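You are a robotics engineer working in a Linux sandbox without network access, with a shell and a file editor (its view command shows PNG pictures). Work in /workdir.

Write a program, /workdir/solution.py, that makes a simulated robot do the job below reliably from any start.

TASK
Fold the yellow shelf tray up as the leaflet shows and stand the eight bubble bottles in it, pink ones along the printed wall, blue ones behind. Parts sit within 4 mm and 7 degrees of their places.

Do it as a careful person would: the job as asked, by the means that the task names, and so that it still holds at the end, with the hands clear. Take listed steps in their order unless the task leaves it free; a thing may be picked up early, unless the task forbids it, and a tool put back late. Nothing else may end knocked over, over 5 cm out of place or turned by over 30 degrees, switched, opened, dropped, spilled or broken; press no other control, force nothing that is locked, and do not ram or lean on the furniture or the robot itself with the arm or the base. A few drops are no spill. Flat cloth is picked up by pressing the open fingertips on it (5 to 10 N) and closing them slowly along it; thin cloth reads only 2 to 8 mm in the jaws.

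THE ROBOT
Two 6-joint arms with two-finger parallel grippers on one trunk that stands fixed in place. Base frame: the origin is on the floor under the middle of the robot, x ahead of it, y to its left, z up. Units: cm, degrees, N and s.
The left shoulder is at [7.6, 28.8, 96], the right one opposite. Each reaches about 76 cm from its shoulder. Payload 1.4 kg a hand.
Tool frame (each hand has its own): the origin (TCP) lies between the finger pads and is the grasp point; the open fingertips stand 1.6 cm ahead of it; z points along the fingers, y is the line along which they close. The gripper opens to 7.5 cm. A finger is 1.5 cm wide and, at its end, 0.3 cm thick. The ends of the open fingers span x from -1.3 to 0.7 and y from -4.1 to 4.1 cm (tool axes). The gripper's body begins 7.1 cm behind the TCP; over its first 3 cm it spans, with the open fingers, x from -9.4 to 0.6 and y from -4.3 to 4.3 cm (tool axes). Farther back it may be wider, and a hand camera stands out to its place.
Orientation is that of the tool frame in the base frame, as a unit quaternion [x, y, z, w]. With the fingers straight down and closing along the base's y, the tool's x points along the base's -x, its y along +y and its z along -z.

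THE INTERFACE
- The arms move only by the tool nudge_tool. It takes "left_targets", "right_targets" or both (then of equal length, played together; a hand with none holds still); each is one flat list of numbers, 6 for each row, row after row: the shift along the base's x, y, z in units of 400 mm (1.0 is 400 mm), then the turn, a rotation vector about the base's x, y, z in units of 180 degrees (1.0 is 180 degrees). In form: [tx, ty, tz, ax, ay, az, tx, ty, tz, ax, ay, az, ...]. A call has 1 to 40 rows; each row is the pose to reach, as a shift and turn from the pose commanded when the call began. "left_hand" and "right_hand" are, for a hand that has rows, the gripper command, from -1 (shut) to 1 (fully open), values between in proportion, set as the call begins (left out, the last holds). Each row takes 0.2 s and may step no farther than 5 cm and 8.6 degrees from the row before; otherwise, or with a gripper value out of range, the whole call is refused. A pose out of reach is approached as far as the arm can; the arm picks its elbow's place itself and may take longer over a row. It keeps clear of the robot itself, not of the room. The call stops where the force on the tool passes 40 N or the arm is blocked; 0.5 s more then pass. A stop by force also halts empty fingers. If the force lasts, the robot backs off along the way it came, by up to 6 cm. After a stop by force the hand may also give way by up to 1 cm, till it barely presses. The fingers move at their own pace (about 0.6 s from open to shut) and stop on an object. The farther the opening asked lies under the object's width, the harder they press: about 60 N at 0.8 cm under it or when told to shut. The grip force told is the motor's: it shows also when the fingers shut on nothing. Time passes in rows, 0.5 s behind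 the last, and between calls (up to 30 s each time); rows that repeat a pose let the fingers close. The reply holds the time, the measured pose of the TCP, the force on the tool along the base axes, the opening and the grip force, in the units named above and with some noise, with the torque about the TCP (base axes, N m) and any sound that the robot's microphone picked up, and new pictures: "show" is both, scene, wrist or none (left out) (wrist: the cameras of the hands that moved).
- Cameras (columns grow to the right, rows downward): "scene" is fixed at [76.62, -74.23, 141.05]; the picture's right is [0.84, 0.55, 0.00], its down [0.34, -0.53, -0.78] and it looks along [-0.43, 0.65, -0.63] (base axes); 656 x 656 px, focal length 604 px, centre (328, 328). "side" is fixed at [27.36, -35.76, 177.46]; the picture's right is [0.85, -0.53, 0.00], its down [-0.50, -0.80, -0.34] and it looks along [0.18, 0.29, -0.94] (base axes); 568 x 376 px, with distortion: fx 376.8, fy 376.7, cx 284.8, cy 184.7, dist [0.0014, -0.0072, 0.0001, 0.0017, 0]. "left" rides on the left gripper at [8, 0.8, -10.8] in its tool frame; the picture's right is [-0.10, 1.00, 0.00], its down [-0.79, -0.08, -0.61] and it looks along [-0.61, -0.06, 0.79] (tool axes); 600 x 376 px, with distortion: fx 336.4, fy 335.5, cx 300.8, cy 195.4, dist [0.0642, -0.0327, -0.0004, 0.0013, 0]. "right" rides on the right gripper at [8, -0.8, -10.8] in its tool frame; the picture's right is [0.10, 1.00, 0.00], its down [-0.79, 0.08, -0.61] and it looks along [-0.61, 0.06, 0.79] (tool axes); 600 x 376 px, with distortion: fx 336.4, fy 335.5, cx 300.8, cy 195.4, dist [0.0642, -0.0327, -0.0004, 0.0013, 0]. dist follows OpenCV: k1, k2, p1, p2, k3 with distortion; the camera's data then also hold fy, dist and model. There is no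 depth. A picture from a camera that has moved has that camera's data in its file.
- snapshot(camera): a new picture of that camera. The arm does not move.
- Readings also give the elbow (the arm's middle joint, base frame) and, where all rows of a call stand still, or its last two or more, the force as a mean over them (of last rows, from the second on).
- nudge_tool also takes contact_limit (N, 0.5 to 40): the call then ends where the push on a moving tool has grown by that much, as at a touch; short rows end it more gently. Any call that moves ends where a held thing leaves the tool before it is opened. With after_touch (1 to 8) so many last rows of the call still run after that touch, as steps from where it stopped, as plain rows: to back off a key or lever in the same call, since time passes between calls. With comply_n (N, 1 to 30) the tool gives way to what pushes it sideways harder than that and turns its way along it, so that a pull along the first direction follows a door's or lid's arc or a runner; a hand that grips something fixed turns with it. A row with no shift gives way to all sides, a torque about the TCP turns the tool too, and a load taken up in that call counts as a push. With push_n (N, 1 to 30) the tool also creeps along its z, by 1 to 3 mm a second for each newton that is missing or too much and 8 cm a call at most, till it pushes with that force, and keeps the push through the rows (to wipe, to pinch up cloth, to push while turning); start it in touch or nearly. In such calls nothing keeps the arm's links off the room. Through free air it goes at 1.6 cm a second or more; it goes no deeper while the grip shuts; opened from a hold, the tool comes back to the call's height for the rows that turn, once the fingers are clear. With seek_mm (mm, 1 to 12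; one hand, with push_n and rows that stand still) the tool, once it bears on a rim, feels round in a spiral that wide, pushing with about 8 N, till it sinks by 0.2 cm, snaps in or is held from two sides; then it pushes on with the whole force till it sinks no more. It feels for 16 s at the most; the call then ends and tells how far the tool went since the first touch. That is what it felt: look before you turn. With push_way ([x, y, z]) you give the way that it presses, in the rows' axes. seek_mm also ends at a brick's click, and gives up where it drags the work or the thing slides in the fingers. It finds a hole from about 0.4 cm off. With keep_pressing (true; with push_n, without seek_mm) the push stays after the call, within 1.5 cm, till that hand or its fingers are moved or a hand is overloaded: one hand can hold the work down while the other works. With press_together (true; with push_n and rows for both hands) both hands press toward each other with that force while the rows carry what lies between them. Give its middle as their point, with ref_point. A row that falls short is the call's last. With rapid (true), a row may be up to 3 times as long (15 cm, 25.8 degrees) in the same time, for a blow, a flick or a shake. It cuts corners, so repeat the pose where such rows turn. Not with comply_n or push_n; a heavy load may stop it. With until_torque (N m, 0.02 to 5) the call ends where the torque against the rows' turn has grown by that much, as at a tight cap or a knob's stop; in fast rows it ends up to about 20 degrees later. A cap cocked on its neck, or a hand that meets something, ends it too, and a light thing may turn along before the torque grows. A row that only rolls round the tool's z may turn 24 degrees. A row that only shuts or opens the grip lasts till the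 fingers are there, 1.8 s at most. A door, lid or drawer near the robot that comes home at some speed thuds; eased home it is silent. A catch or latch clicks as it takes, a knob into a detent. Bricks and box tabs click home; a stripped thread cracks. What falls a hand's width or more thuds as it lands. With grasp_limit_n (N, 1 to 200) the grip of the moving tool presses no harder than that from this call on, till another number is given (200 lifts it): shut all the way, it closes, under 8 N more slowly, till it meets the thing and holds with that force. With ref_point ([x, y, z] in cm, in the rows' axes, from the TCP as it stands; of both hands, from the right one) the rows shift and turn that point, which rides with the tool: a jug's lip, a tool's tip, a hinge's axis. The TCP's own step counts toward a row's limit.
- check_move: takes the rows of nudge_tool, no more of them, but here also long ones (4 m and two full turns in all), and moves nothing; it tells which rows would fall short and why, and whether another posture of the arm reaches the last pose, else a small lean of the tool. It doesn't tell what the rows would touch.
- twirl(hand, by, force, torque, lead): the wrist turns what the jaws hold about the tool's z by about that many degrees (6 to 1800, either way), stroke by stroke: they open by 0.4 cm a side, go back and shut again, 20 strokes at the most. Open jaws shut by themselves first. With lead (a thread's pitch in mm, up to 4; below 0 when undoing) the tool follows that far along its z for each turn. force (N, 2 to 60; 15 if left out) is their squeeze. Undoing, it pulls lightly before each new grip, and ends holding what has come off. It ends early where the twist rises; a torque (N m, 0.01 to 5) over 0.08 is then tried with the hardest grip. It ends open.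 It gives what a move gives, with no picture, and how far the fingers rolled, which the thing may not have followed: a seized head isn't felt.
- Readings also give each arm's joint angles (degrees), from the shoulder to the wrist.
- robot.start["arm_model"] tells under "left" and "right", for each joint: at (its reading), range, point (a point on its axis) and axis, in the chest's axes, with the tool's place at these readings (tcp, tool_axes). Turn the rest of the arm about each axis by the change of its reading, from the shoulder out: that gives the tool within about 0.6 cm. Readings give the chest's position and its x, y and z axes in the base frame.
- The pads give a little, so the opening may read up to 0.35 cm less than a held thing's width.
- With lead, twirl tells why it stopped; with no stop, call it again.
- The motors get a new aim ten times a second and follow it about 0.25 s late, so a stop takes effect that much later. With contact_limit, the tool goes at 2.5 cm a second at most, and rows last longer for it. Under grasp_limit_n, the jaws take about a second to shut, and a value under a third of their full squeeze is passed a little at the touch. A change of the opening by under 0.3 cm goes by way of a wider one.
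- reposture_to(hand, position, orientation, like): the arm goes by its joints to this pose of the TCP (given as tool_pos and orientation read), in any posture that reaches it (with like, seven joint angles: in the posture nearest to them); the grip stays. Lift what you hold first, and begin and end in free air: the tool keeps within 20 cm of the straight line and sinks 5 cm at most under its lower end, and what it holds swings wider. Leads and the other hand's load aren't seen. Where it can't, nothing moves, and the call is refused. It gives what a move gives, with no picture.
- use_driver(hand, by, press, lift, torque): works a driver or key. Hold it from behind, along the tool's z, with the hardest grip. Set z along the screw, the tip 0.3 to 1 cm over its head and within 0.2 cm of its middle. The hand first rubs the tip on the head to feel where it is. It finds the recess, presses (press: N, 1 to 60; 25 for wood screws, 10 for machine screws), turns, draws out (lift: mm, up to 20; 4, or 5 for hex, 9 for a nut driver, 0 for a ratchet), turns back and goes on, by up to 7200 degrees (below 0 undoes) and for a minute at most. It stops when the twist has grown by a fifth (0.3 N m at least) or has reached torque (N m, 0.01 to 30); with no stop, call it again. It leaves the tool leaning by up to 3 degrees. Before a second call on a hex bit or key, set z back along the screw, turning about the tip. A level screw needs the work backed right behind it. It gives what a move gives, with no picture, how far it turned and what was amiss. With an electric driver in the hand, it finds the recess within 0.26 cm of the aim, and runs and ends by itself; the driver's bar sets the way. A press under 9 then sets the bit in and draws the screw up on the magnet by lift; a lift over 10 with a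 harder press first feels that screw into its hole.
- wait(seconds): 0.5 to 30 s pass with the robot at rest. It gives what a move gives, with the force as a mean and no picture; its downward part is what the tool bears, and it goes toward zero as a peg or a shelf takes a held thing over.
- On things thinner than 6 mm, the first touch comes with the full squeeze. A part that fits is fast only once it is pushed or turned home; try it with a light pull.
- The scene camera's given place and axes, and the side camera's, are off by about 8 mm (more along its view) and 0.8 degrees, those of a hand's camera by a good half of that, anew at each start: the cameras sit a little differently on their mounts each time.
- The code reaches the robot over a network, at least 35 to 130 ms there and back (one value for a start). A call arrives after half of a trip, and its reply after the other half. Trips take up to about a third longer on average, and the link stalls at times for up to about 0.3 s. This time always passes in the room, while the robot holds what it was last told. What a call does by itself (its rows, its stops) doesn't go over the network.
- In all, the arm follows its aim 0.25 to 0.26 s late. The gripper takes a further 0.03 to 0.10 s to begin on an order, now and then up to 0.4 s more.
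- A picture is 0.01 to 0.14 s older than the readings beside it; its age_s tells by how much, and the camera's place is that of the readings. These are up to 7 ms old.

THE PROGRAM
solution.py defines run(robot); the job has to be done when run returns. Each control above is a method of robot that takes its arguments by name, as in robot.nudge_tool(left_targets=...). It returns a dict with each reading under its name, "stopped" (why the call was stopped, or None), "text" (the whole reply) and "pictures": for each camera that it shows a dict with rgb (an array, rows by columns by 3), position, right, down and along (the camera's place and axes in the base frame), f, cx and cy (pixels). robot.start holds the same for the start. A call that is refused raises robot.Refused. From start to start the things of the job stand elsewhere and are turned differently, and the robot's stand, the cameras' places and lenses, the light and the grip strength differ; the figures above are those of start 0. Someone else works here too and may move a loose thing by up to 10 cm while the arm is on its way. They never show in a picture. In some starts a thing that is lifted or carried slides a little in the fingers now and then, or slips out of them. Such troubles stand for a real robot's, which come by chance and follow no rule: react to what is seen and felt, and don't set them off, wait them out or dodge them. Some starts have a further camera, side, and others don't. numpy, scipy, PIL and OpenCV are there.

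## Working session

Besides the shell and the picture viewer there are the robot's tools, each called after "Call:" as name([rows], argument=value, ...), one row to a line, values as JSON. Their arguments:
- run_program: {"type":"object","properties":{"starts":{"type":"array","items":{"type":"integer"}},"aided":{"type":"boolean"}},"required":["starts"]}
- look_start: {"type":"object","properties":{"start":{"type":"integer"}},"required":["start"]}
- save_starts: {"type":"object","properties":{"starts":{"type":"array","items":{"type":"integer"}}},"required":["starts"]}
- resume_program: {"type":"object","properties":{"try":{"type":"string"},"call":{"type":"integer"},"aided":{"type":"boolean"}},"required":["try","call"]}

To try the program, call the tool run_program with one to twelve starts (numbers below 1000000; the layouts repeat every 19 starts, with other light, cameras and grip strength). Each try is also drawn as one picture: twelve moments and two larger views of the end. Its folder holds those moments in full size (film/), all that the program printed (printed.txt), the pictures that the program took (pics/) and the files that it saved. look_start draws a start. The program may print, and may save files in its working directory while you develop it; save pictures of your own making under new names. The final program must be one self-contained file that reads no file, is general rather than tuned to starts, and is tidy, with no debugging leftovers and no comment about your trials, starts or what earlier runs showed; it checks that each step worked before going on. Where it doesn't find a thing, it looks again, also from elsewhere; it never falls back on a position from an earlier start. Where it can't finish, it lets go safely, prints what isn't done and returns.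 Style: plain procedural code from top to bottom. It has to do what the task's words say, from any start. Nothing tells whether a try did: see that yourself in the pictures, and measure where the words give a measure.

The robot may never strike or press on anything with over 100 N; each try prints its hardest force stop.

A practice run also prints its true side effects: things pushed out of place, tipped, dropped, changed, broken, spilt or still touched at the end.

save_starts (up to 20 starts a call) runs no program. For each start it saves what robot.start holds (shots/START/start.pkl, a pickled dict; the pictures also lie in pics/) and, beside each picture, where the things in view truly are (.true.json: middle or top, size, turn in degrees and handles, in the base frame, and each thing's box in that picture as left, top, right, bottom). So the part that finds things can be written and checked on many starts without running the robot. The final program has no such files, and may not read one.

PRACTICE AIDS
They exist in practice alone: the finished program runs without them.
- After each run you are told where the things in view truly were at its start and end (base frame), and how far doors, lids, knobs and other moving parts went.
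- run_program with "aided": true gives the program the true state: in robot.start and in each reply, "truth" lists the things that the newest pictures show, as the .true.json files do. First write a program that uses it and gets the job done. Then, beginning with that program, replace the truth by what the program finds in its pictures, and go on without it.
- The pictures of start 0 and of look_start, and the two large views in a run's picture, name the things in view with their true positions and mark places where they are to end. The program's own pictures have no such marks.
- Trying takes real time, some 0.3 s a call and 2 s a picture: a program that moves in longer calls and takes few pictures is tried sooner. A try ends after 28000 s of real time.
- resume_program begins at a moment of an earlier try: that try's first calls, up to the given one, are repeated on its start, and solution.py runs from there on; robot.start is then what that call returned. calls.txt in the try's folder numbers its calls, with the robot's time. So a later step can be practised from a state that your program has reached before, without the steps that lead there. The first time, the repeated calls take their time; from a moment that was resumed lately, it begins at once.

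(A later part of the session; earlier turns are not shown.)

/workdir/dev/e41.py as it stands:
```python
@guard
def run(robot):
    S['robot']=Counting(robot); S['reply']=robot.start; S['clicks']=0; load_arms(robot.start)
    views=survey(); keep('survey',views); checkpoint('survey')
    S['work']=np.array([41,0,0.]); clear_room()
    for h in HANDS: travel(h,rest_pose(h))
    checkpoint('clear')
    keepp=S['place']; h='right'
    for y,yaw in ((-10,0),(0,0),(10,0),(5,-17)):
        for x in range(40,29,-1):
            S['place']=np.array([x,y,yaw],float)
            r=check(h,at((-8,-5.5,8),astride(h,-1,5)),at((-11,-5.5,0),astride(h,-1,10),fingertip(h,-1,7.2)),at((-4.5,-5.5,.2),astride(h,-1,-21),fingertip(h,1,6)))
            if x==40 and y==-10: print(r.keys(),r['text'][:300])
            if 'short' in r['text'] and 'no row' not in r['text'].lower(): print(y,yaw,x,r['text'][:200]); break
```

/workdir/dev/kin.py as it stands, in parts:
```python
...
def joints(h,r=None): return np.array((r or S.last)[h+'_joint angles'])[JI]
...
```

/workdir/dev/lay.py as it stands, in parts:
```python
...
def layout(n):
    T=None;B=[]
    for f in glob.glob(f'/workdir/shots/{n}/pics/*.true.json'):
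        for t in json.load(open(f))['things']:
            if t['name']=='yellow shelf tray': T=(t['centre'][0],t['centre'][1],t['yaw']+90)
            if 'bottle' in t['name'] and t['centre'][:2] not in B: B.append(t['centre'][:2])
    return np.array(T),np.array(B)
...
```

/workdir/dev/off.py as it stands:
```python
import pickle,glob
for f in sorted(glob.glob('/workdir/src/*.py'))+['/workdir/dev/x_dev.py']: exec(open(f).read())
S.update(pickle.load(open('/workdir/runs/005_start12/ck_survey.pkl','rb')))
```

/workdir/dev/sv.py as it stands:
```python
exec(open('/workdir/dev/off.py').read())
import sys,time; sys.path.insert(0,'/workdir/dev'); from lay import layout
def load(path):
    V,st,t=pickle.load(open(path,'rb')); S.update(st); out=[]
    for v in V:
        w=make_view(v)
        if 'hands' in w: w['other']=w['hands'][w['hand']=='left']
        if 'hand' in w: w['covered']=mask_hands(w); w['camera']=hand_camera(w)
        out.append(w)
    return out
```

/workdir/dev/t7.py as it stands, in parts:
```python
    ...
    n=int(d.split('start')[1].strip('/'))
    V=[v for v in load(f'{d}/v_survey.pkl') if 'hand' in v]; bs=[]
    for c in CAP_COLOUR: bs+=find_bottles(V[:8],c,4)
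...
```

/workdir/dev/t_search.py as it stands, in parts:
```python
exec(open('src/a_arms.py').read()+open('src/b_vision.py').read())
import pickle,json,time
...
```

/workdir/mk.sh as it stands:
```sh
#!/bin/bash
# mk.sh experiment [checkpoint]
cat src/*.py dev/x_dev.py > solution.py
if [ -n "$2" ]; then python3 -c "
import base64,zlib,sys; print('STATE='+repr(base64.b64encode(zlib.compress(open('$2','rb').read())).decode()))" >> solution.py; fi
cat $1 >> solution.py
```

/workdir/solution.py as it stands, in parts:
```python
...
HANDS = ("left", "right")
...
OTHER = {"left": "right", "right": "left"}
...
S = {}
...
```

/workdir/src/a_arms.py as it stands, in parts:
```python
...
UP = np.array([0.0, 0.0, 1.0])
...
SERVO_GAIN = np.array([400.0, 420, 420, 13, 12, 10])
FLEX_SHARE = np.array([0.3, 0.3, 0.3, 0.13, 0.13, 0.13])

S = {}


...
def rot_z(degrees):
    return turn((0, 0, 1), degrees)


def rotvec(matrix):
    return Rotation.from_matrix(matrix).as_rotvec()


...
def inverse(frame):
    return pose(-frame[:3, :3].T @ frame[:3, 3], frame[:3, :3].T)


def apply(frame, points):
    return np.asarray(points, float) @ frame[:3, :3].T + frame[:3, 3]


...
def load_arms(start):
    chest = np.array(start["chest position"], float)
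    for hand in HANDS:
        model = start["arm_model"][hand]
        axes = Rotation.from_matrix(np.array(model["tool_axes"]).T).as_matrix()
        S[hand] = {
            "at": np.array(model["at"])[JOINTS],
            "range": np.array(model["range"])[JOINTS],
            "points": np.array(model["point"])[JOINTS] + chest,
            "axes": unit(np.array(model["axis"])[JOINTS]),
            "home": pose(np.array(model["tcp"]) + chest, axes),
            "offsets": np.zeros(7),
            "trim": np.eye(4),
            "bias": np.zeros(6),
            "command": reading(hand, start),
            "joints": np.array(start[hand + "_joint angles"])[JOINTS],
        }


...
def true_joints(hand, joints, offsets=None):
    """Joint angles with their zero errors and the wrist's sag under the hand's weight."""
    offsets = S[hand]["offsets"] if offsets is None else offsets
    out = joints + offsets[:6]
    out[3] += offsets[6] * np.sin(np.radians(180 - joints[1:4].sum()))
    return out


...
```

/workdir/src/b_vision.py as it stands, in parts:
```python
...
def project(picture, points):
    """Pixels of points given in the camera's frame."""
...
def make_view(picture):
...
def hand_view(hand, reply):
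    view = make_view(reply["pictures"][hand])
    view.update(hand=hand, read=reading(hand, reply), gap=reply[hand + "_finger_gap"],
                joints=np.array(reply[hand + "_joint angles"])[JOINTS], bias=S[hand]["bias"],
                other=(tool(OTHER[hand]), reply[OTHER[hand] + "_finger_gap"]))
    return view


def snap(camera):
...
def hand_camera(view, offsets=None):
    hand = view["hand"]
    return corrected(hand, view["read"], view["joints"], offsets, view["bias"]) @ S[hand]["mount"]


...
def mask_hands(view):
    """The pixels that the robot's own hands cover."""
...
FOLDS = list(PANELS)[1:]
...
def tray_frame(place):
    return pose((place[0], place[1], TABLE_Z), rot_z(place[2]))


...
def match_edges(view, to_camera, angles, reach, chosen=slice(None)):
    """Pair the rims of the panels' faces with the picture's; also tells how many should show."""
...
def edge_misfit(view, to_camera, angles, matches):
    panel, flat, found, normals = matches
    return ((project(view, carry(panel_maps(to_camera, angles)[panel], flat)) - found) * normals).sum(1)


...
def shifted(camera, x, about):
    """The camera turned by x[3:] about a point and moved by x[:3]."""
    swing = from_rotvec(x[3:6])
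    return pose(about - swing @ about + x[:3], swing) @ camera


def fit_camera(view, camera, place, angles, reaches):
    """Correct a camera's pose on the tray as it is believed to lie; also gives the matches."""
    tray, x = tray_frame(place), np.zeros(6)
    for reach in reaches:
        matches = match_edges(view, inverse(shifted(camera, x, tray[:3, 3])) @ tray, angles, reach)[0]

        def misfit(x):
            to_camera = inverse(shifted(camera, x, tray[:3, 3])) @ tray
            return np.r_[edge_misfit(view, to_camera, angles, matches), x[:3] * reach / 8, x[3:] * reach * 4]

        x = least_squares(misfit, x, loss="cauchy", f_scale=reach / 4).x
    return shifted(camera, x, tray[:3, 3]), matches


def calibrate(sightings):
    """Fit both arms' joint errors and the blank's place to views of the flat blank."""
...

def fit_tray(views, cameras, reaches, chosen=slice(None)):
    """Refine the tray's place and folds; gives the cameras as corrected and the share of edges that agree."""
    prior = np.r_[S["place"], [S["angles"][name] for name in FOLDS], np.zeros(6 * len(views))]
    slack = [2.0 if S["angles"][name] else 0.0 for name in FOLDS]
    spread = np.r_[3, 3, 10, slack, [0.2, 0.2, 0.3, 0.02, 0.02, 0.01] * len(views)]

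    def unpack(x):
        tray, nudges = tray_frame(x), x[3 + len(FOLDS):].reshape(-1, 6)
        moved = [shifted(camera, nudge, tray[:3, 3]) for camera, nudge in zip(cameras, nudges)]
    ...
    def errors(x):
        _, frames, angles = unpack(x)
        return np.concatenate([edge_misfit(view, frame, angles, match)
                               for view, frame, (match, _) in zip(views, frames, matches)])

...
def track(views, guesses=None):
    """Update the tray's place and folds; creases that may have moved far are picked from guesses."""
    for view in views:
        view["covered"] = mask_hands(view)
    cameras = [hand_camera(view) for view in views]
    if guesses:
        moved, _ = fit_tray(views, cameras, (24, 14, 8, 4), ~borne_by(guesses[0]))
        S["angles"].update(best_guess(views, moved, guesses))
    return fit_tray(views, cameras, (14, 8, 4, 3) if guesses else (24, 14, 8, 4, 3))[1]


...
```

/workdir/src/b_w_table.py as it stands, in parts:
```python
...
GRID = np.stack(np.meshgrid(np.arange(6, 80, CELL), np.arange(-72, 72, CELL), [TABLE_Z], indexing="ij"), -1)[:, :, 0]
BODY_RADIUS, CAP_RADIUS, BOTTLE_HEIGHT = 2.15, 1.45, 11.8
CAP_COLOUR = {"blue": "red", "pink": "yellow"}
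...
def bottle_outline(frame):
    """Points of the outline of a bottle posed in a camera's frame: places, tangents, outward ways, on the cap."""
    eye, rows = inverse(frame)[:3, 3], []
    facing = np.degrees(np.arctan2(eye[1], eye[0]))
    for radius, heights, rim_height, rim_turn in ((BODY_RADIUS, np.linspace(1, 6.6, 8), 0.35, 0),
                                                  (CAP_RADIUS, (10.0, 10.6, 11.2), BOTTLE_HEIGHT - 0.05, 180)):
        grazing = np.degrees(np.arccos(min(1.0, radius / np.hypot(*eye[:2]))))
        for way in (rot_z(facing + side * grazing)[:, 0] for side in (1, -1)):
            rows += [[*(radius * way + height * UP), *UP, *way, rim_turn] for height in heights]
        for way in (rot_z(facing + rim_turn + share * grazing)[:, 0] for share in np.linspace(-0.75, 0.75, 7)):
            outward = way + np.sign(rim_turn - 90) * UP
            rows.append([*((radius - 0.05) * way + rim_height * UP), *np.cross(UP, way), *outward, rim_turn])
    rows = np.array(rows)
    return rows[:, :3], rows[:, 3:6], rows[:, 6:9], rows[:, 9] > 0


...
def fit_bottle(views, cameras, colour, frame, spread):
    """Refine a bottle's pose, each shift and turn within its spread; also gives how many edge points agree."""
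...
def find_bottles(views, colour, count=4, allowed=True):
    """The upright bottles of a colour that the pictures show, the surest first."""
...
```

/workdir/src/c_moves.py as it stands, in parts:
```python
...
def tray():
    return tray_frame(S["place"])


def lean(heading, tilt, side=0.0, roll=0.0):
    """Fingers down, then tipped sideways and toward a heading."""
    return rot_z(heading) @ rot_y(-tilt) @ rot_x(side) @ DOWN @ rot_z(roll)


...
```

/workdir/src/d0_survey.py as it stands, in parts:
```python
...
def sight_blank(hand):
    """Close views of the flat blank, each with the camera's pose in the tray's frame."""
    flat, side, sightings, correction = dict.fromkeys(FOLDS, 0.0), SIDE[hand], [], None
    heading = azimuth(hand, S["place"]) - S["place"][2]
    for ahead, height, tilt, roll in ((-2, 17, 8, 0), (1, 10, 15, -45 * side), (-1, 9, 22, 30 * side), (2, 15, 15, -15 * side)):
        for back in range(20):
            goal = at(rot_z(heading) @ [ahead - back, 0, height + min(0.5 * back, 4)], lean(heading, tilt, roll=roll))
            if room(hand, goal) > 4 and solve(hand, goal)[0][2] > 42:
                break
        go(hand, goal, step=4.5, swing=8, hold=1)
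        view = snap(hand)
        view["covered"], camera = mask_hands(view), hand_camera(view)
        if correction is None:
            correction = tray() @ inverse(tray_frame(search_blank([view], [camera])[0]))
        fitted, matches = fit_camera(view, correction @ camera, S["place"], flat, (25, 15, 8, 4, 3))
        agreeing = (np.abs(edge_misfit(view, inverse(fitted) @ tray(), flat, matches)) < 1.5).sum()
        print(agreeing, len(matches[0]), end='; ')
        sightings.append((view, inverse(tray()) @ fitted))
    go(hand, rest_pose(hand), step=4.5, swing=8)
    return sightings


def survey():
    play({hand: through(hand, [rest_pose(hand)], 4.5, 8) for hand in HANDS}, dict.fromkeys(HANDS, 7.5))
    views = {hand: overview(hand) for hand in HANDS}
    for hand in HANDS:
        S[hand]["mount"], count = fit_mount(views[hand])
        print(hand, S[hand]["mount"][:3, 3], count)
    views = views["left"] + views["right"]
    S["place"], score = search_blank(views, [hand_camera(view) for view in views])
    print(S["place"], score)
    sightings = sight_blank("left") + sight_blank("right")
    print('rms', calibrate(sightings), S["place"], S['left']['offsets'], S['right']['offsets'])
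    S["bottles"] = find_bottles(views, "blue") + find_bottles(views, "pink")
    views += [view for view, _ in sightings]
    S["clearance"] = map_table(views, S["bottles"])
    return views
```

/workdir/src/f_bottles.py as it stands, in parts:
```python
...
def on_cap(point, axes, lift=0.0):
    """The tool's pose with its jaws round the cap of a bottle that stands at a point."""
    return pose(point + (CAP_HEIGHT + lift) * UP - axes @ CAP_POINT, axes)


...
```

Call:
run_program(starts=[5], aided=true)

```text
start 5: the program crashed; ended at 62 s after 37 calls; force stops 0; side effects: none; picture: runs/091_start5/film.png
truly, at the start (base frame, cm): yellow shelf tray middle [31.8, 4.7, 74.1], turned -99.0 degrees; small bubble bottle middle [20.5, 18.7, 79.9], turned 11.0 degrees; small bubble bottle middle [27.7, -31.1, 79.9], turned 19.0 degrees; small bubble bottle middle [42.5, 30.4, 79.9], turned 26.0 degrees; small bubble bottle middle [22.9, -41.5, 79.9], turned 67.0 degrees; small bubble bottle middle [35.6, -28.0, 79.9], turned -17.0 degrees; small bubble bottle middle [28.9, 32.7, 79.9], turned -12.0 degrees; small bubble bottle middle [50.2, -37.7, 79.9], turned 52.0 degrees; small bubble bottle middle [47.6, 39.1, 79.9], turned 43.0 degrees; yellow shelf tray left outer wall middle [33.8, 17.6, 74.1], turned to 0.0 degrees (shut 90.0, open 0.0); yellow shelf tray left front ear middle [26.0, 18.3, 74.1], turned to -0.0 degrees (shut 90.0, open 0.0); yellow shelf tray left wall top middle [34.2, 20.3, 74.1], turned to -0.0 degrees (shut 90.0, open 0.0); yellow shelf tray left inner wall middle [34.6, 23.0, 74.1], turned to -0.0 degrees (shut 90.0, open 0.0); yellow shelf tray front wall middle [24.0, 5.9, 74.1], turned to -0.0 degrees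 (shut 90.0, open 0.0); yellow shelf tray left back ear middle [41.4, 16.0, 74.1], turned to 0.0 degrees (shut 90.0, open 0.0); yellow shelf tray back wall middle [39.6, 3.5, 74.1], turned to -0.0 degrees (shut 90.0, open 0.0)
truly, at the end (base frame, cm): yellow shelf tray middle [31.8, 4.7, 74.1], turned -99.0 degrees; small bubble bottle middle [20.5, 18.7, 79.9], turned 11.0 degrees; small bubble bottle middle [27.7, -31.1, 79.9], turned 19.0 degrees; small bubble bottle middle [42.5, 30.4, 79.9], turned 26.0 degrees; small bubble bottle middle [22.9, -41.5, 79.9], turned 67.0 degrees; small bubble bottle middle [35.6, -28.0, 79.9], turned -17.0 degrees; small bubble bottle middle [28.9, 32.7, 79.9], turned -12.0 degrees; small bubble bottle middle [50.2, -37.7, 79.9], turned 52.0 degrees; small bubble bottle middle [47.6, 39.1, 79.9], turned 43.0 degrees; yellow shelf tray left inner wall middle [34.6, 23.0, 74.1], turned to -0.0 degrees (shut 90.0, open 0.0); yellow shelf tray left wall top middle [34.2, 20.3, 74.1], turned to -0.0 degrees (shut 90.0, open 0.0); yellow shelf tray left front ear middle [26.0, 18.3, 74.1], turned to -0.0 degrees (shut 90.0, open 0.0); yellow shelf tray left outer wall middle [33.8, 17.6, 74.1], turned to 0.0 degrees (shut 90.0, open 0.0); yellow shelf tray right inner wall middle [29.0, -13.6, 74.1], turned to -0.0 degrees (shut 90.0, open 0.0); yellow shelf tray right wall top middle [29.4, -10.9, 74.1], turned to -0.0 degrees (shut 90.0, open 0.0); yellow shelf tray left back ear middle [41.4, 16.0, 74.1], turned to 0.0 degrees (shut 90.0, open 0.0)
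truly, parts that move: yellow shelf tray left outer wall turns from 90 (shut) to 0 (open) degrees: 0 at the start, 0 to 0 on the way, 0 at the end; yellow shelf tray left front ear turns from 90 (shut) to 0 (open) degrees: -0 at the start, -0 to -0 on the way, -0 at the end; yellow shelf tray left wall top turns from 90 (shut) to 0 (open) degrees: -0 at the start, -0 to -0 on the way, -0 at the end; yellow shelf tray left inner wall turns from 90 (shut) to 0 (open) degrees: -0 at the start, -0 to -0 on the way, -0 at the end; yellow shelf tray front wall turns from 90 (shut) to 0 (open) degrees: -0 at the start, -0 to -0 on the way, -0 at the end; yellow shelf tray left back ear turns from 90 (shut) to 0 (open) degrees: 0 at the start, 0 to 0 on the way, 0 at the end; yellow shelf tray back wall turns from 90 (shut) to 0 (open) degrees: -0 at the start, -0 to -0 on the way, -0 at the end; yellow shelf tray right inner wall turns from 90 (shut) to 0 (open) degrees: -0 at the start, -0 to -0 on the way, -0 at the end
left [  7.81   0.9  -10.1 ] 48
right [  7.26  -0.8  -10.1 ] 48
[31.5  5.  -9. ] 1.0177721977233887
139 143; 111 132; 115 117; 114 115; 127 128; 112 122; 108 110; 116 117; rms 0.5042812669444283 [31.09  4.26 -9.14] [ 0.75 -0.62  0.95  0.06 -0.27  0.84  0.91] [-0.95 -0.5   1.46  2.19  1.01  3.42  0.97]
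Traceback (most recent call last):
  File "solution.py", line 1447, in run
    try: f(robot)
         ~^^^^^^^
  File "solution.py", line 1476, in run
    views=survey(); keep('survey',views); checkpoint('survey')
  File "solution.py", line 931, in survey
    S["bottles"] = find_bottles(views, "blue") + find_bottles(views, "pink")
                   ~~~~~~~~~~~~^^^^^^^^^^^^^^^
  File "solution.py", line 789, in find_bottles
    votes = ndimage.gaussian_filter(sum(bottle_votes(view, colour, GRID) for view in views), 1.5) * allowed
                                    ~~~^^^^^^^^^^^^^^^^^^^^^^^^^^^^^^^^^^^^^^^^^^^^^^^^^^^^
  File "solution.py", line 789, in <genexpr>
    votes = ndimage.gaussian_filter(sum(bottle_votes(view, colour, GRID) for view in views), 1.5) * allowed
                                        ~~~~~~~~~~~~^^^^^^^^^^^^^^^^^^^^
  File "solution.py", line 737, in bottle_votes
    shares.append(np.mean([seen_at(view, image, points + height * UP) for height in heights], 0))
                           ~~~~~~~^^^^^^^^^^^^^^^^^^^^^^^^^^^^^^^^^^^
  File "solution.py", line 689, in seen_at
    return np.where((points[..., 2] > 3) & (sample(view["covered"], pixels, 1) < 0.5), sample(image, pixels, outside), outside)
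                                                   ~~~~^^^^^^^^^^^
KeyError: 'covered'
```

```bash
cd /workdir && python3 - <<'E'
s=open('src/b_vision.py').read()
s=s.replace('''reply[OTHER[hand] + "_finger_gap"]))
''','''reply[OTHER[hand] + "_finger_gap"]))
    if "mount" in S[hand]:
        view["covered"] = mask_hands(view)
''')
s=s.replace('''    for view in views:
        view["covered"] = mask_hands(view)
    cameras''','''    cameras''')
open('src/b_vision.py','w').write(s)
s=open('src/d0_survey.py').read()
s=s.replace('''        view["covered"], camera = mask_hands(view), hand_camera(view)
''','''        camera = hand_camera(view)
''')
s=s.replace('''    views = views["left"] + views["right"]
''','''    views = [dict(view, covered=mask_hands(view)) for hand in HANDS for view in views[hand]]
''')
open('src/d0_survey.py','w').write(s)
E
./mk.sh dev/e41.py; python3 -m pyflakes solution.py 2>/dev/null | head
```

```text
(no output)
```

Call:
run_program(starts=[5], aided=true)

```text
start 5: the program ran to its end; ended at 146 s after 103 calls; force stops 0; side effects: none; picture: runs/092_start5/film.png
truly, at the start (base frame, cm): yellow shelf tray middle [31.8, 4.7, 74.1], turned -99.0 degrees; small bubble bottle middle [20.5, 18.7, 79.9], turned 11.0 degrees; small bubble bottle middle [27.7, -31.1, 79.9], turned 19.0 degrees; small bubble bottle middle [42.5, 30.4, 79.9], turned 26.0 degrees; small bubble bottle middle [22.9, -41.5, 79.9], turned 67.0 degrees; small bubble bottle middle [35.6, -28.0, 79.9], turned -17.0 degrees; small bubble bottle middle [28.9, 32.7, 79.9], turned -12.0 degrees; small bubble bottle middle [50.2, -37.7, 79.9], turned 52.0 degrees; small bubble bottle middle [47.6, 39.1, 79.9], turned 43.0 degrees; yellow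 shelf tray left outer wall middle [33.8, 17.6, 74.1], turned to 0.0 degrees (shut 90.0, open 0.0); yellow shelf tray left front ear middle [26.0, 18.3, 74.1], turned to -0.0 degrees (shut 90.0, open 0.0); yellow shelf tray left wall top middle [34.2, 20.3, 74.1], turned to -0.0 degrees (shut 90.0, open 0.0); yellow shelf tray left inner wall middle [34.6, 23.0, 74.1], turned to -0.0 degrees (shut 90.0, open 0.0); yellow shelf tray front wall middle [24.0, 5.9, 74.1], turned to -0.0 degrees (shut 90.0, open 0.0); yellow shelf tray left back ear middle [41.4, 16.0, 74.1], turned to 0.0 degrees (shut 90.0, open 0.0); yellow shelf tray back wall middle [39.6, 3.5, 74.1], turned to -0.0 degrees (shut 90.0, open 0.0)
truly, at the end (base frame, cm): yellow shelf tray middle [31.8, 4.7, 74.1], turned -99.0 degrees; small bubble bottle middle [20.5, 18.7, 79.9], turned 11.0 degrees; small bubble bottle middle [31.4, -34.5, 79.9], turned 13.0 degrees; small bubble bottle middle [41.4, 35.3, 79.9], turned 34.0 degrees; small bubble bottle middle [22.9, -41.5, 79.9], turned 67.0 degrees; small bubble bottle middle [38.9, -34.2, 79.9], turned -29.0 degrees; small bubble bottle middle [30.3, 35.3, 79.9], turned -6.0 degrees; small bubble bottle middle [50.2, -37.7, 79.9], turned 52.0 degrees; small bubble bottle middle [47.6, 39.1, 79.9], turned 43.0 degrees; yellow shelf tray left front ear middle [26.0, 18.3, 74.1], turned to -0.0 degrees (shut 90.0, open 0.0); yellow shelf tray left wall top middle [34.2, 20.3, 74.1], turned to -0.0 degrees (shut 90.0, open 0.0); yellow shelf tray left inner wall middle [34.6, 23.0, 74.1], turned to -0.0 degrees (shut 90.0, open 0.0); yellow shelf tray left outer wall middle [33.8, 17.6, 74.1], turned to 0.0 degrees (shut 90.0, open 0.0); yellow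 shelf tray front wall middle [24.0, 5.9, 74.1], turned to -0.0 degrees (shut 90.0, open 0.0); yellow shelf tray left back ear middle [41.4, 16.0, 74.1], turned to 0.0 degrees (shut 90.0, open 0.0); yellow shelf tray right inner wall middle [29.0, -13.6, 74.1], turned to -0.0 degrees (shut 90.0, open 0.0)
truly, parts that move: yellow shelf tray left outer wall turns from 90 (shut) to 0 (open) degrees: 0 at the start, 0 to 0 on the way, 0 at the end; yellow shelf tray left front ear turns from 90 (shut) to 0 (open) degrees: -0 at the start, -0 to -0 on the way, -0 at the end; yellow shelf tray left wall top turns from 90 (shut) to 0 (open) degrees: -0 at the start, -0 to -0 on the way, -0 at the end; yellow shelf tray left inner wall turns from 90 (shut) to 0 (open) degrees: -0 at the start, -0 to -0 on the way, -0 at the end; yellow shelf tray front wall turns from 90 (shut) to 0 (open) degrees: -0 at the start, -0 to -0 on the way, -0 at the end; yellow shelf tray left back ear turns from 90 (shut) to 0 (open) degrees: 0 at the start, 0 to 0 on the way, 0 at the end; yellow shelf tray back wall turns from 90 (shut) to 0 (open) degrees: -0 at the start, -0 to -0 on the way, -0 at the end; yellow shelf tray right inner wall turns from 90 (shut) to 0 (open) degrees: -0 at the start, -0 to -0 on the way, -0 at the end
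left [  7.81   0.9  -10.09] 48
right [  7.26  -0.8  -10.1 ] 48
[31.5  5.  -7.5] 1.0124926567077637
140 143; 110 132; 114 116; 114 115; 128 129; 115 120; 108 109; 114 116; rms 0.574924947992568 [31.15  4.33 -8.99] [ 0.69 -0.61  0.95  0.04 -0.18  0.89  1.02] [-0.87 -0.42  1.34  2.11  1.05  3.39  0.99]

checkpoint survey call 37

move pink [28.31 32.64] [29.5 35. ]
 <hover [-0.89 -0.21  0.  ] 0> miss [-0.14 -0.08  0.16] [-0.04 -0.05 -0.1 ] gap 2.89 14 [-0.29  0.08  0.6 ]
 <grip [-0.72 -0.17  0.02] 1> in jaws 16 2.89 [ 0.07  0.05 -0.13] [ 0.65 -0.13  0.  ] [ 0.04 -0.08 -0.13]
 <held [-0.7  -0.22 -0.14] 1>  <set [-0.8 -0.3  0. ] 0> 
move blue [ 25.78 -31.86] [ 29.5 -35. ]
 <hover [-1.65 -0.62  0.  ] 0> miss [-0.16  0.02  0.03] [-0.08  0.02 -0.08] gap 2.86 17 [-0.03 -0.07  0.71]
 <grip [-1.77 -0.58 -0.09] 1> in jaws 18 2.86 [-0.03 -0.04 -0.01] [-0.59  0.09 -0.  ] [-0.02  0.07 -0.01]
 <held [-1.88 -0.65 -0.11] 1>  <set [-1.9 -0.5  0. ] 0> 
move blue [42.22 30.22] [41. 35.]
 <hover [-0.78 -0.38  0.  ] 0> miss [-0.1  -0.1   0.14] [-0.05 -0.05 -0.05] gap 2.86 15 [-0.38  0.07  0.71]
 <grip [-0.67 -0.44 -0.01] 1> in jaws 17 2.86 [ 0.01  0.02 -0.  ] [ 0.31 -0.11 -0.  ] [-0.01 -0.04 -0.  ]
 <held [-0.59 -0.4   0.09] 1>  <set [-0.4 -0.3  0. ] 0> 
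move pink [ 34.35 -28.43] [ 37. -35.]
 <hover [-1.73 -0.74  0.  ] 0> miss [-0.16  0.03  0.15] [ 0.14  0.01 -0.03] gap 2.86 13 [-0.02 -0.07  0.76]
 <grip [-1.71 -0.83 -0.11] 0> in jaws 16 2.86 [-0.04 -0.06  0.01] [-0.57  0.02  0.  ] [-0.04  0.04  0.01]
 <held [-1.85 -0.77 -0.04] 1>  <set [-1.9 -0.8  0. ] 0> 
move blue [19.79 18.77] [26.5 42.5]

  SHORT call 103 ["left hand out of reach, approached as far as the arm can: row 7 (row 7: the arm would meet the robot's body; short by 0.5 cm and 1.0 degrees)"]
TROUBLE a pose was out of reach
```

```bash
cd /workdir && ls runs/092_start5/pics/*.png | tail -22 | xargs -n1 basename | tr '\n' ' '; cat > dev/t8.py <<'E'
exec(open('/workdir/dev/sv.py').read())
import json
V=load('runs/092_start5/v_survey.pkl'); ims=[]
fs=sorted(glob.glob('runs/092_start5/pics/*.png'))[20:]
for f in fs[:3]+fs[4:7]:
    j=json.load(open(f[:-3]+'json')); hand='left' if 'left' in f else 'right'
    v0=[v for v in V if v['hand']==hand][0]
    im=cv2.imread(f); ims.append(cv2.resize(im[:300,150:450],None,fx=1.7,fy=1.7))
cv2.imwrite('pics/a.png',np.vstack([np.hstack(ims[i:i+3]) for i in range(0,6,3)]))
E
python3 dev/t8.py
```

```text
031_left.png 034_left.png 038_right.png 040_right.png 043_right.png 045_right.png 049_left.png 054_left.png 058_left.png 066_left.png 069_right.png 074_right.png 077_right.png 086_right.png 088_left.png 093_left.png 097_left.png 104_left.png 106_right.png 112_right.png 115_right.png 125_right.png 
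```

View /workdir/pics/a.png

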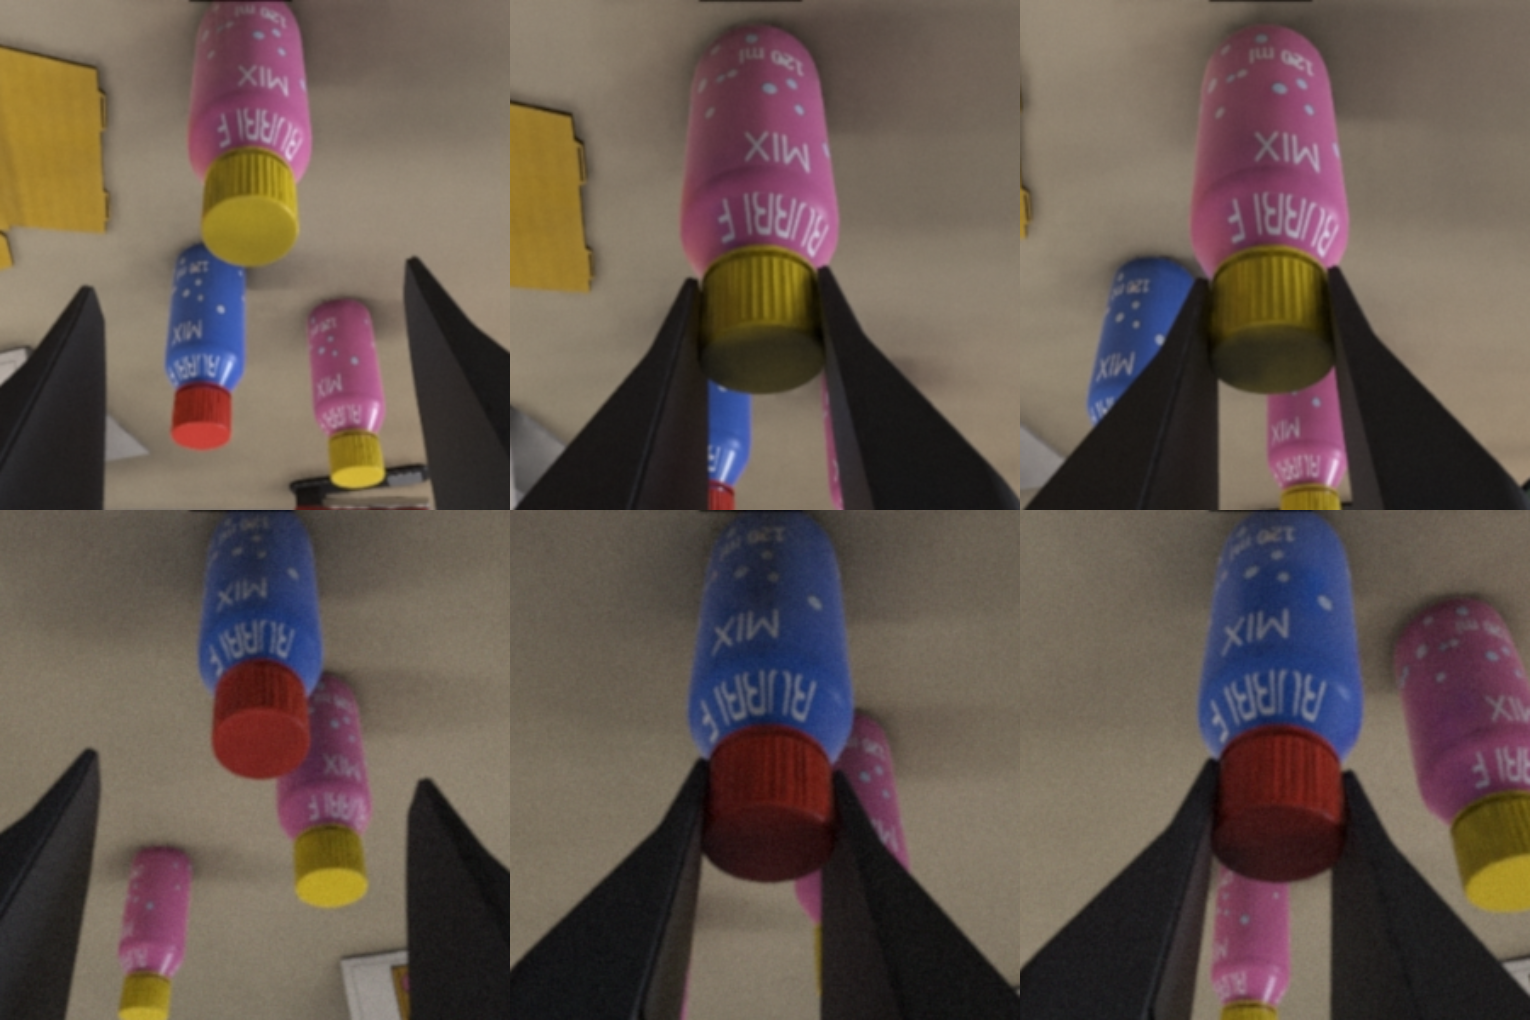

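```bash
cd /workdir && cat > dev/t8.py <<'E'
exec(open('/workdir/dev/sv.py').read())
import json
V=load('runs/092_start5/v_survey.pkl'); ims=[]
fs=sorted(glob.glob('runs/092_start5/pics/*.png'))[20:]
def pic(f):
    hand='left' if 'left' in f else 'right'; v0=[v for v in V if v['hand']==hand][0]
    return hand,make_view(dict({k:v0[k] for k in('f','fy','cx','cy','dist','position','right','down','along')},rgb=cv2.imread(f)[...,::-1].copy()))
for f,col,tilt in ((fs[1],'pink',None),(fs[5],'blue',None),(fs[9],'blue',None),(fs[13],'pink',None)):
    hand,v=pic(f); v['covered']=0*v['light']; best=None
    for t in (5,10,15):
        T=on_cap(np.zeros(3),lean(0,t)); cam=T@S[hand]['mount']
        fr,n=fit_bottle([v],[cam],col,np.eye(4),np.array([.3,.3,.05,.03,.03,0]))
        if best is None or n>best[0]: best=(n,t,fr,cam)
    n,t,fr,cam=best; print(n,t,fr[:3,3],np.degrees(rotvec(fr[:3,:3]))); F=inverse(cam)@fr
    im=cv2.resize((255*(v['rgb'][...,::-1]/255.)**.7).astype('u1'),None,fx=4,fy=4,interpolation=cv2.INTER_CUBIC)
    a=np.radians(np.arange(0,360,6))
    for z,r in ((0,1.8),(0.4,2.1),(3,2.1),(7,2.15),(9.5,1.47),(11.8,1.47)):
        for p in project(v,apply(F,np.c_[r*np.cos(a),r*np.sin(a),0*a+z])): cv2.circle(im,tuple(int(x) for x in p*4+1.5),1,(0,255,0),-1)
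    ims.append(im[:960,4*245:4*350])
cv2.imwrite('pics/a.png',np.hstack(ims))
E
python3 dev/t8.py
```

```text
19 10 [-0.61  0.14 -0.  ] [0.75 0.31 0.  ]
22 5 [-1.91 -0.1   0.15] [-0.6   9.08  0.  ]
20 10 [-0.6   0.15  0.02] [0.9 4.1 0. ]
20 15 [-0.11 -0.17 -0.01] [-0.97 -0.81  0.  ]
```

View /workdir/pics/a.png

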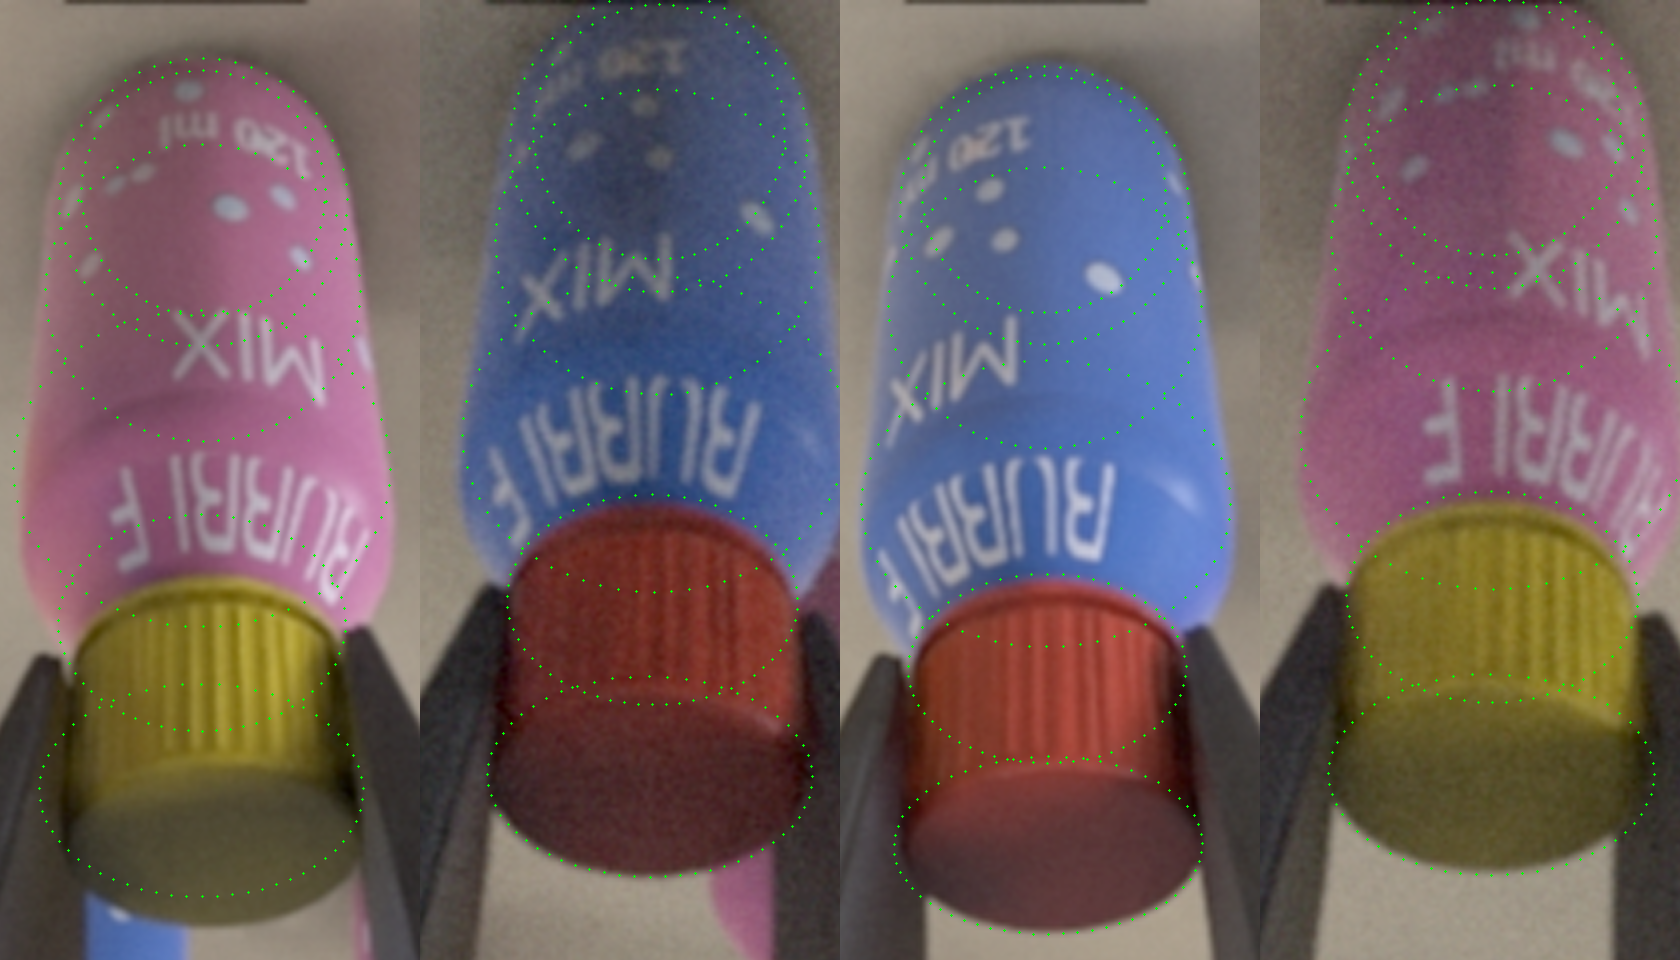

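```bash
cd /workdir && python3 - <<'E'
s=open('src/b_w_table.py').read()
a=s.index('    for radius, heights, rim_height'); b=s.index('    rows = np.array(rows)')
s=s[:a]+'''    for radius, heights in ((BODY_RADIUS, np.linspace(1, 6, 8)), (CAP_RADIUS, (10.1, 10.7, 11.3))):
        grazing = np.degrees(np.arccos(min(1.0, radius / np.hypot(*eye[:2]))))
        for way in (rot_z(facing + side * grazing)[:, 0] for side in (1, -1)):
            rows += [[*(radius * way + height * UP), *UP, *way] for height in heights]
    for radius, height, side in ((2.0, 0.3, -1), (CAP_RADIUS, 9.62, -1), (CAP_RADIUS - 0.03, BOTTLE_HEIGHT - 0.03, 1)):
        for way in (-side * rot_z(facing + angle)[:, 0] for angle in np.linspace(-55, 55, 7)):
            rows.append([*(radius * way + height * UP), *np.cross(UP, way), *(way + side * UP)])
'''+s[b:]
s=s.replace('rows[:, 6:9], rows[:, 9] > 0','rows[:, 6:], rows[:, 2] > 9').replace('BOTTLE_HEIGHT = 2.15, 1.45','BOTTLE_HEIGHT = 2.08, 1.45')
open('src/b_w_table.py','w').write(s)
E
cat > dev/t9.py <<'E'
exec(open('/workdir/dev/sv.py').read())
flat=dict.fromkeys(FOLDS,0.)
def rigid(P,Q):
    p,q=P.mean(0),Q.mean(0); H=(P-p).T@(Q-q); a=np.degrees(np.arctan2(H[0,1]-H[1,0],H[0,0]+H[1,1])); return (P-p)@rot_z(a)[:2,:2].T+q-Q
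for d in sys.argv[1:]:
    n=int(d.split('start')[1].strip('/'))%19
    V=[v for v in load(f'{d}/v_survey.pkl') if 'hand' in v]; T,B=layout(n)
    sight=[]
    for v in V:
        cam,m=fit_camera(v,hand_camera(v),S['place'],flat,(25,15,8,4,3)); ok=(np.abs(edge_misfit(v,inverse(cam)@tray(),flat,m))<1.5).sum()
        sight.append((v,inverse(tray())@cam,ok))
    print(n,[s[2] for s in sight])
    for name,use in (('near',[s[:2] for s in sight[8:]]),('all',[s[:2] for s in sight if s[2]>70])):
        rms=calibrate(use); bs=find_bottles(V[:8],'blue')+find_bottles(V[:8],'pink'); P=np.array([b['at'][:2] for b in bs]+[S['place'][:2]])
        Q=np.array([B[np.linalg.norm(B-p,axis=1).argmin()] for p in P[:-1]]+[T[:2]])
        print(name,len(use),round(rms,2),S['place']-T,np.linalg.norm(rigid(P,Q),axis=1),S['left']['offsets'],S['right']['offsets'],sum(b['dbg'][1] for b in bs))
E
python3 dev/t9.py runs/092_start5 runs/090_start{7,17}
```

```text
5 [np.int64(103), np.int64(115), np.int64(164), np.int64(59), np.int64(103), np.int64(55), np.int64(131), np.int64(0), np.int64(140), np.int64(110), np.int64(114), np.int64(114), np.int64(128), np.int64(116), np.int64(107), np.int64(114)]
near 8 0.58 [-0.66 -0.37  0.02] [0.39 0.27 0.72 0.45 0.11 0.32 0.29 0.35 0.2 ] [ 0.69 -0.6   0.94  0.05 -0.18  0.9   1.02] [-0.87 -0.42  1.34  2.12  1.05  3.39  0.99] 621
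all 13 1.36 [-0.91 -0.23 -0.21] [0.16 0.09 0.26 0.09 0.12 0.17 0.09 0.1  0.12] [ 0.23 -0.84  1.06  0.27 -0.98  0.37  1.43] [-0.98 -0.18  0.84  2.23  0.42  3.7   2.06] 703
7 [np.int64(195), np.int64(159), np.int64(174), np.int64(123), np.int64(91), np.int64(10), np.int64(186), np.int64(0), np.int64(109), np.int64(115), np.int64(105), np.int64(125), np.int64(55), np.int64(105), np.int64(126), np.int64(118)]
near 8 0.82 [-0.12  1.11  1.94] [0.67 0.23 0.54 0.48 0.59 0.31 0.29 0.52 0.04] [-1.71  0.06  0.22  1.4   0.84 -0.22  1.04] [ 2.05 -0.09  0.63 -3.51  0.96 -2.24  1.  ] 535
all 13 1.7 [-0.54  1.37  2.25] [0.09 0.29 0.29 0.25 0.4  0.29 0.2  0.23 0.23] [-2.33 -0.77  1.24  1.35  0.21 -0.43  0.97] [ 1.96  0.89 -1.26 -2.61 -0.18 -2.29  1.85] 582
17 [np.int64(104), np.int64(36), np.int64(173), np.int64(38), np.int64(162), np.int64(140), np.int64(169), np.int64(120), np.int64(44), np.int64(122), np.int64(116), np.int64(113), np.int64(77), np.int64(114), np.int64(124), np.int64(125)]
near 8 0.7 [0.05 0.03 0.33] [0.22 0.29 0.59 0.51 0.42 0.23 0.39 0.48 0.22] [-0.14  0.13  0.3  -0.4  -0.19 -3.55  0.79] [-0.18 -0.49  0.97 -1.01 -0.39 -0.23  0.97] 792
all 13 1.36 [ 0.05 -0.01 -0.21] [0.11 0.38 0.22 0.4  0.21 0.04 0.25 0.39 0.31] [-0.51  1.63 -2.68  1.4  -1.16 -4.23  0.64] [-0.54  0.12 -0.34 -0.17 -0.82 -0.01  1.14] 791
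```

```bash
cd /workdir && python3 - <<'E'
s=open('src/b_vision.py').read()
a=s.index('def fit_camera'); b=s.index('def fit_tray')
s=s[:a]+'''def sight(view, camera):
    """Correct a camera's pose on the flat blank; gives it in the tray's frame, with a weight for its errors."""
    tray, flat, x = tray_frame(S["place"]), dict.fromkeys(FOLDS, 0.0), np.zeros(6)

    def misfit(x):
        to_camera = inverse(shifted(camera, x, tray[:3, 3])) @ tray
        return np.r_[edge_misfit(view, to_camera, flat, matches), x[:3] * reach / 8, x[3:] * reach * 4]

    for reach in (25, 15, 8, 4, 3):
        matches = match_edges(view, inverse(shifted(camera, x, tray[:3, 3])) @ tray, flat, reach)[0]
        fit = least_squares(misfit, x, loss="cauchy", f_scale=reach / 4)
        x = fit.x
    lever = np.eye(6)
    lever[:3, 3:] = np.cross(np.eye(3), tray[:3, 3] - camera[:3, 3]).T
    spread = 3 * np.linalg.inv(fit.jac.T @ fit.jac) + lever @ np.diag(np.repeat([0.08, 0.003], 3) ** 2) @ lever.T
    return {"view": view, "camera": inverse(tray) @ shifted(camera, x, tray[:3, 3]),
            "weight": np.linalg.inv(np.linalg.cholesky(spread)), "agreeing": (np.abs(fit.fun[:-6]) < 1.5).sum()}


def calibrate(sightings):
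    """Fit both arms' joint errors and the blank's place to sightings of it; gives the misfit that is left."""
    def misfit(x):
        offsets, tray = dict(zip(HANDS, x[3:].reshape(2, -1))), tray_frame(x)
        out = [(offsets[hand] - USUAL_OFFSETS) / OFFSET_SPREAD for hand in HANDS]
        for sighting in sightings:
            view = sighting["view"]
            error = hand_camera(view, offsets[view["hand"]]) @ inverse(tray @ sighting["camera"])
            out.append(sighting["weight"] @ np.r_[apply(error, tray[:3, 3]) - tray[:3, 3], rotvec(error[:3, :3])])
        return np.concatenate(out)

    fit = least_squares(misfit, np.r_[S["place"], S["left"]["offsets"], S["right"]["offsets"]], loss="soft_l1", f_scale=2)
    S["place"], S["angles"] = fit.x[:3], dict.fromkeys(FOLDS, 0.0)
    S["left"]["offsets"], S["right"]["offsets"] = fit.x[3:].reshape(2, -1)
    return np.sqrt(np.mean(fit.fun[len(fit.x) - 3:] ** 2))


'''+s[b:]
open('src/b_vision.py','w').write(s)
s=open('src/a_arms.py').read()
s=s.replace('''FLEX_SHARE = np.array([0.3, 0.3, 0.3, 0.13, 0.13, 0.13])
''','''FLEX_SHARE = np.array([0.3, 0.3, 0.3, 0.13, 0.13, 0.13])
USUAL_OFFSETS = np.array([0, 0, 0, 0, 0, 0, 1.0, 0.5])
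OFFSET_SPREAD = np.array([1.0, 2, 2, 2, 2, 2, 0.6, 0.5])
''').replace('"offsets": np.zeros(7)','"offsets": USUAL_OFFSETS')
s=s.replace('''    """Joint angles with their zero errors and the wrist's sag under the hand's weight."""''','''    """Joint angles with their zero errors and the sag of wrist and shoulder."""''')
s=s.replace('''    out[3] += offsets[6] * np.sin(np.radians(180 - joints[1:4].sum()))
''','''    out[3] += offsets[6] * np.sin(np.radians(joints[1:4].sum()))
    out[1] += offsets[7] * np.sin(np.radians(joints[1]))
''')
open('src/a_arms.py','w').write(s)
for f in ('dev/off.py',):
    s=open(f).read()+"\nfor h in HANDS: S[h]['offsets']=USUAL_OFFSETS\n"; open(f,'w').write(s)
s=open('dev/sv.py').read().replace("out=[]\n","out=[]\n    for h in HANDS: S[h]['offsets']=np.r_[S[h]['offsets'],0][:8]\n"); open('dev/sv.py','w').write(s)
s=open('dev/t9.py').read()
a=s.index('    sight=[]'); b=s.index('        rms=')
s=s[:a]+'''    sg=[sight(v,hand_camera(v)) for v in V]
    for name,use,sp in (('near',sg[8:],(.6,.01)),('all0',[s for s in sg if s['agreeing']>70],(.6,.01)),('all',[s for s in sg if s['agreeing']>70],(.6,.5)),('all2',[s for s in sg if s['agreeing']>70],(2,2))):
        OFFSET_SPREAD[6:]=sp
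'''+s[b:]
open('dev/t9.py','w').write(s)
E
python3 dev/t9.py runs/092_start5 runs/090_start{7,17}
```

```text
near 8 0.57 [-0.72 -0.25  0.18] [0.35 0.32 0.76 0.55 0.09 0.3  0.26 0.25 0.14] [ 0.51 -0.88  1.07  0.16 -0.31  0.85  1.04  0.5 ] [-0.77 -0.54  1.1   2.17  0.95  3.23  1.01  0.5 ] 644
all0 13 0.86 [-1.04 -0.33 -0.4 ] [0.1  0.15 0.21 0.03 0.11 0.11 0.17 0.12 0.05] [ 0.56 -0.88  0.93  0.4  -0.87  0.33  1.6   0.5 ] [-1.   -0.66  1.21  2.3   0.37  3.63  1.61  0.5 ] 704
all 13 0.81 [-1.1  -0.37 -0.46] [0.09 0.16 0.19 0.07 0.1  0.1  0.19 0.12 0.05] [ 0.67 -1.05  0.96  0.42 -0.86  0.39  1.49  1.  ] [-0.95 -1.11  1.48  2.28  0.42  3.76  1.39  1.02] 695
all2 13 0.79 [-1.11 -0.37 -0.47] [0.08 0.24 0.2  0.09 0.09 0.1  0.21 0.13 0.07] [ 0.69 -1.2   0.95  0.43 -0.85  0.4   1.68  1.48] [-0.92 -1.25  1.5   2.26  0.44  3.79  1.51  1.24] 691
near 8 0.71 [-0.3   0.92  1.67] [0.23 0.54 0.51 0.42 0.44 0.24 0.14 0.46 0.08] [-1.39 -0.17  0.32  1.43  0.78 -0.21  1.03  0.5 ] [ 1.95 -0.64  0.69 -3.02  0.84 -2.09  0.8   0.5 ] 573
all0 13 1.05 [-0.66  1.15  1.97] [0.09 0.26 0.22 0.17 0.25 0.16 0.14 0.18 0.2 ] [-1.99 -0.67  0.94  1.64  0.15 -0.47  0.87  0.5 ] [ 2.06  0.07 -0.69 -2.37  0.1  -2.3   1.53  0.5 ] 618
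all 13 1.04 [-0.73  1.11  1.9 ] [0.08 0.21 0.2  0.12 0.22 0.16 0.11 0.17 0.22] [-1.89 -0.9   1.09  1.61  0.14 -0.45  0.81  0.89] [ 2.09 -0.3  -0.38 -2.41  0.12 -2.2   1.42  0.73] 635
all2 13 1.02 [-0.79  1.12  1.96] [0.08 0.2  0.18 0.08 0.21 0.16 0.08 0.14 0.24] [-1.88 -1.16  1.28  1.58  0.14 -0.39  0.6   1.3 ] [ 2.13 -0.39 -0.24 -2.53  0.11 -2.22  1.78  0.74] 629
near 8 0.61 [-0.13 -0.03  0.2 ] [0.19 0.44 0.26 0.42 0.34 0.16 0.33 0.39 0.27] [-0.14 -0.19  0.03 -0.13 -0.49 -3.64  0.79  0.5 ] [-0.17 -1.05  1.22 -0.88 -0.35 -0.08  0.91  0.5 ] 817
all0 13 0.85 [-0.28 -0.1  -0.27] [0.07 0.25 0.18 0.28 0.15 0.04 0.18 0.25 0.22] [-0.21  0.42 -1.22  0.82 -1.01 -4.04  0.71  0.5 ] [-0.44 -0.71  0.46 -0.13 -0.71  0.07  1.07  0.5 ] 859
all 13 0.84 [-0.34 -0.17 -0.38] [0.06 0.17 0.24 0.25 0.13 0.06 0.17 0.22 0.21] [-0.11  0.47 -1.26  0.82 -1.01 -4.05  0.73  0.46] [-0.52 -1.03  0.74 -0.17 -0.73  0.09  0.96  0.73] 867
all2 13 0.83 [-0.35 -0.23 -0.44] [0.05 0.17 0.24 0.24 0.12 0.06 0.17 0.22 0.19] [-0.07  0.59 -1.51  1.02 -1.01 -4.06  0.51  0.48] [-0.58 -1.14  0.83 -0.18 -0.74  0.09  0.89  0.82] 877
```

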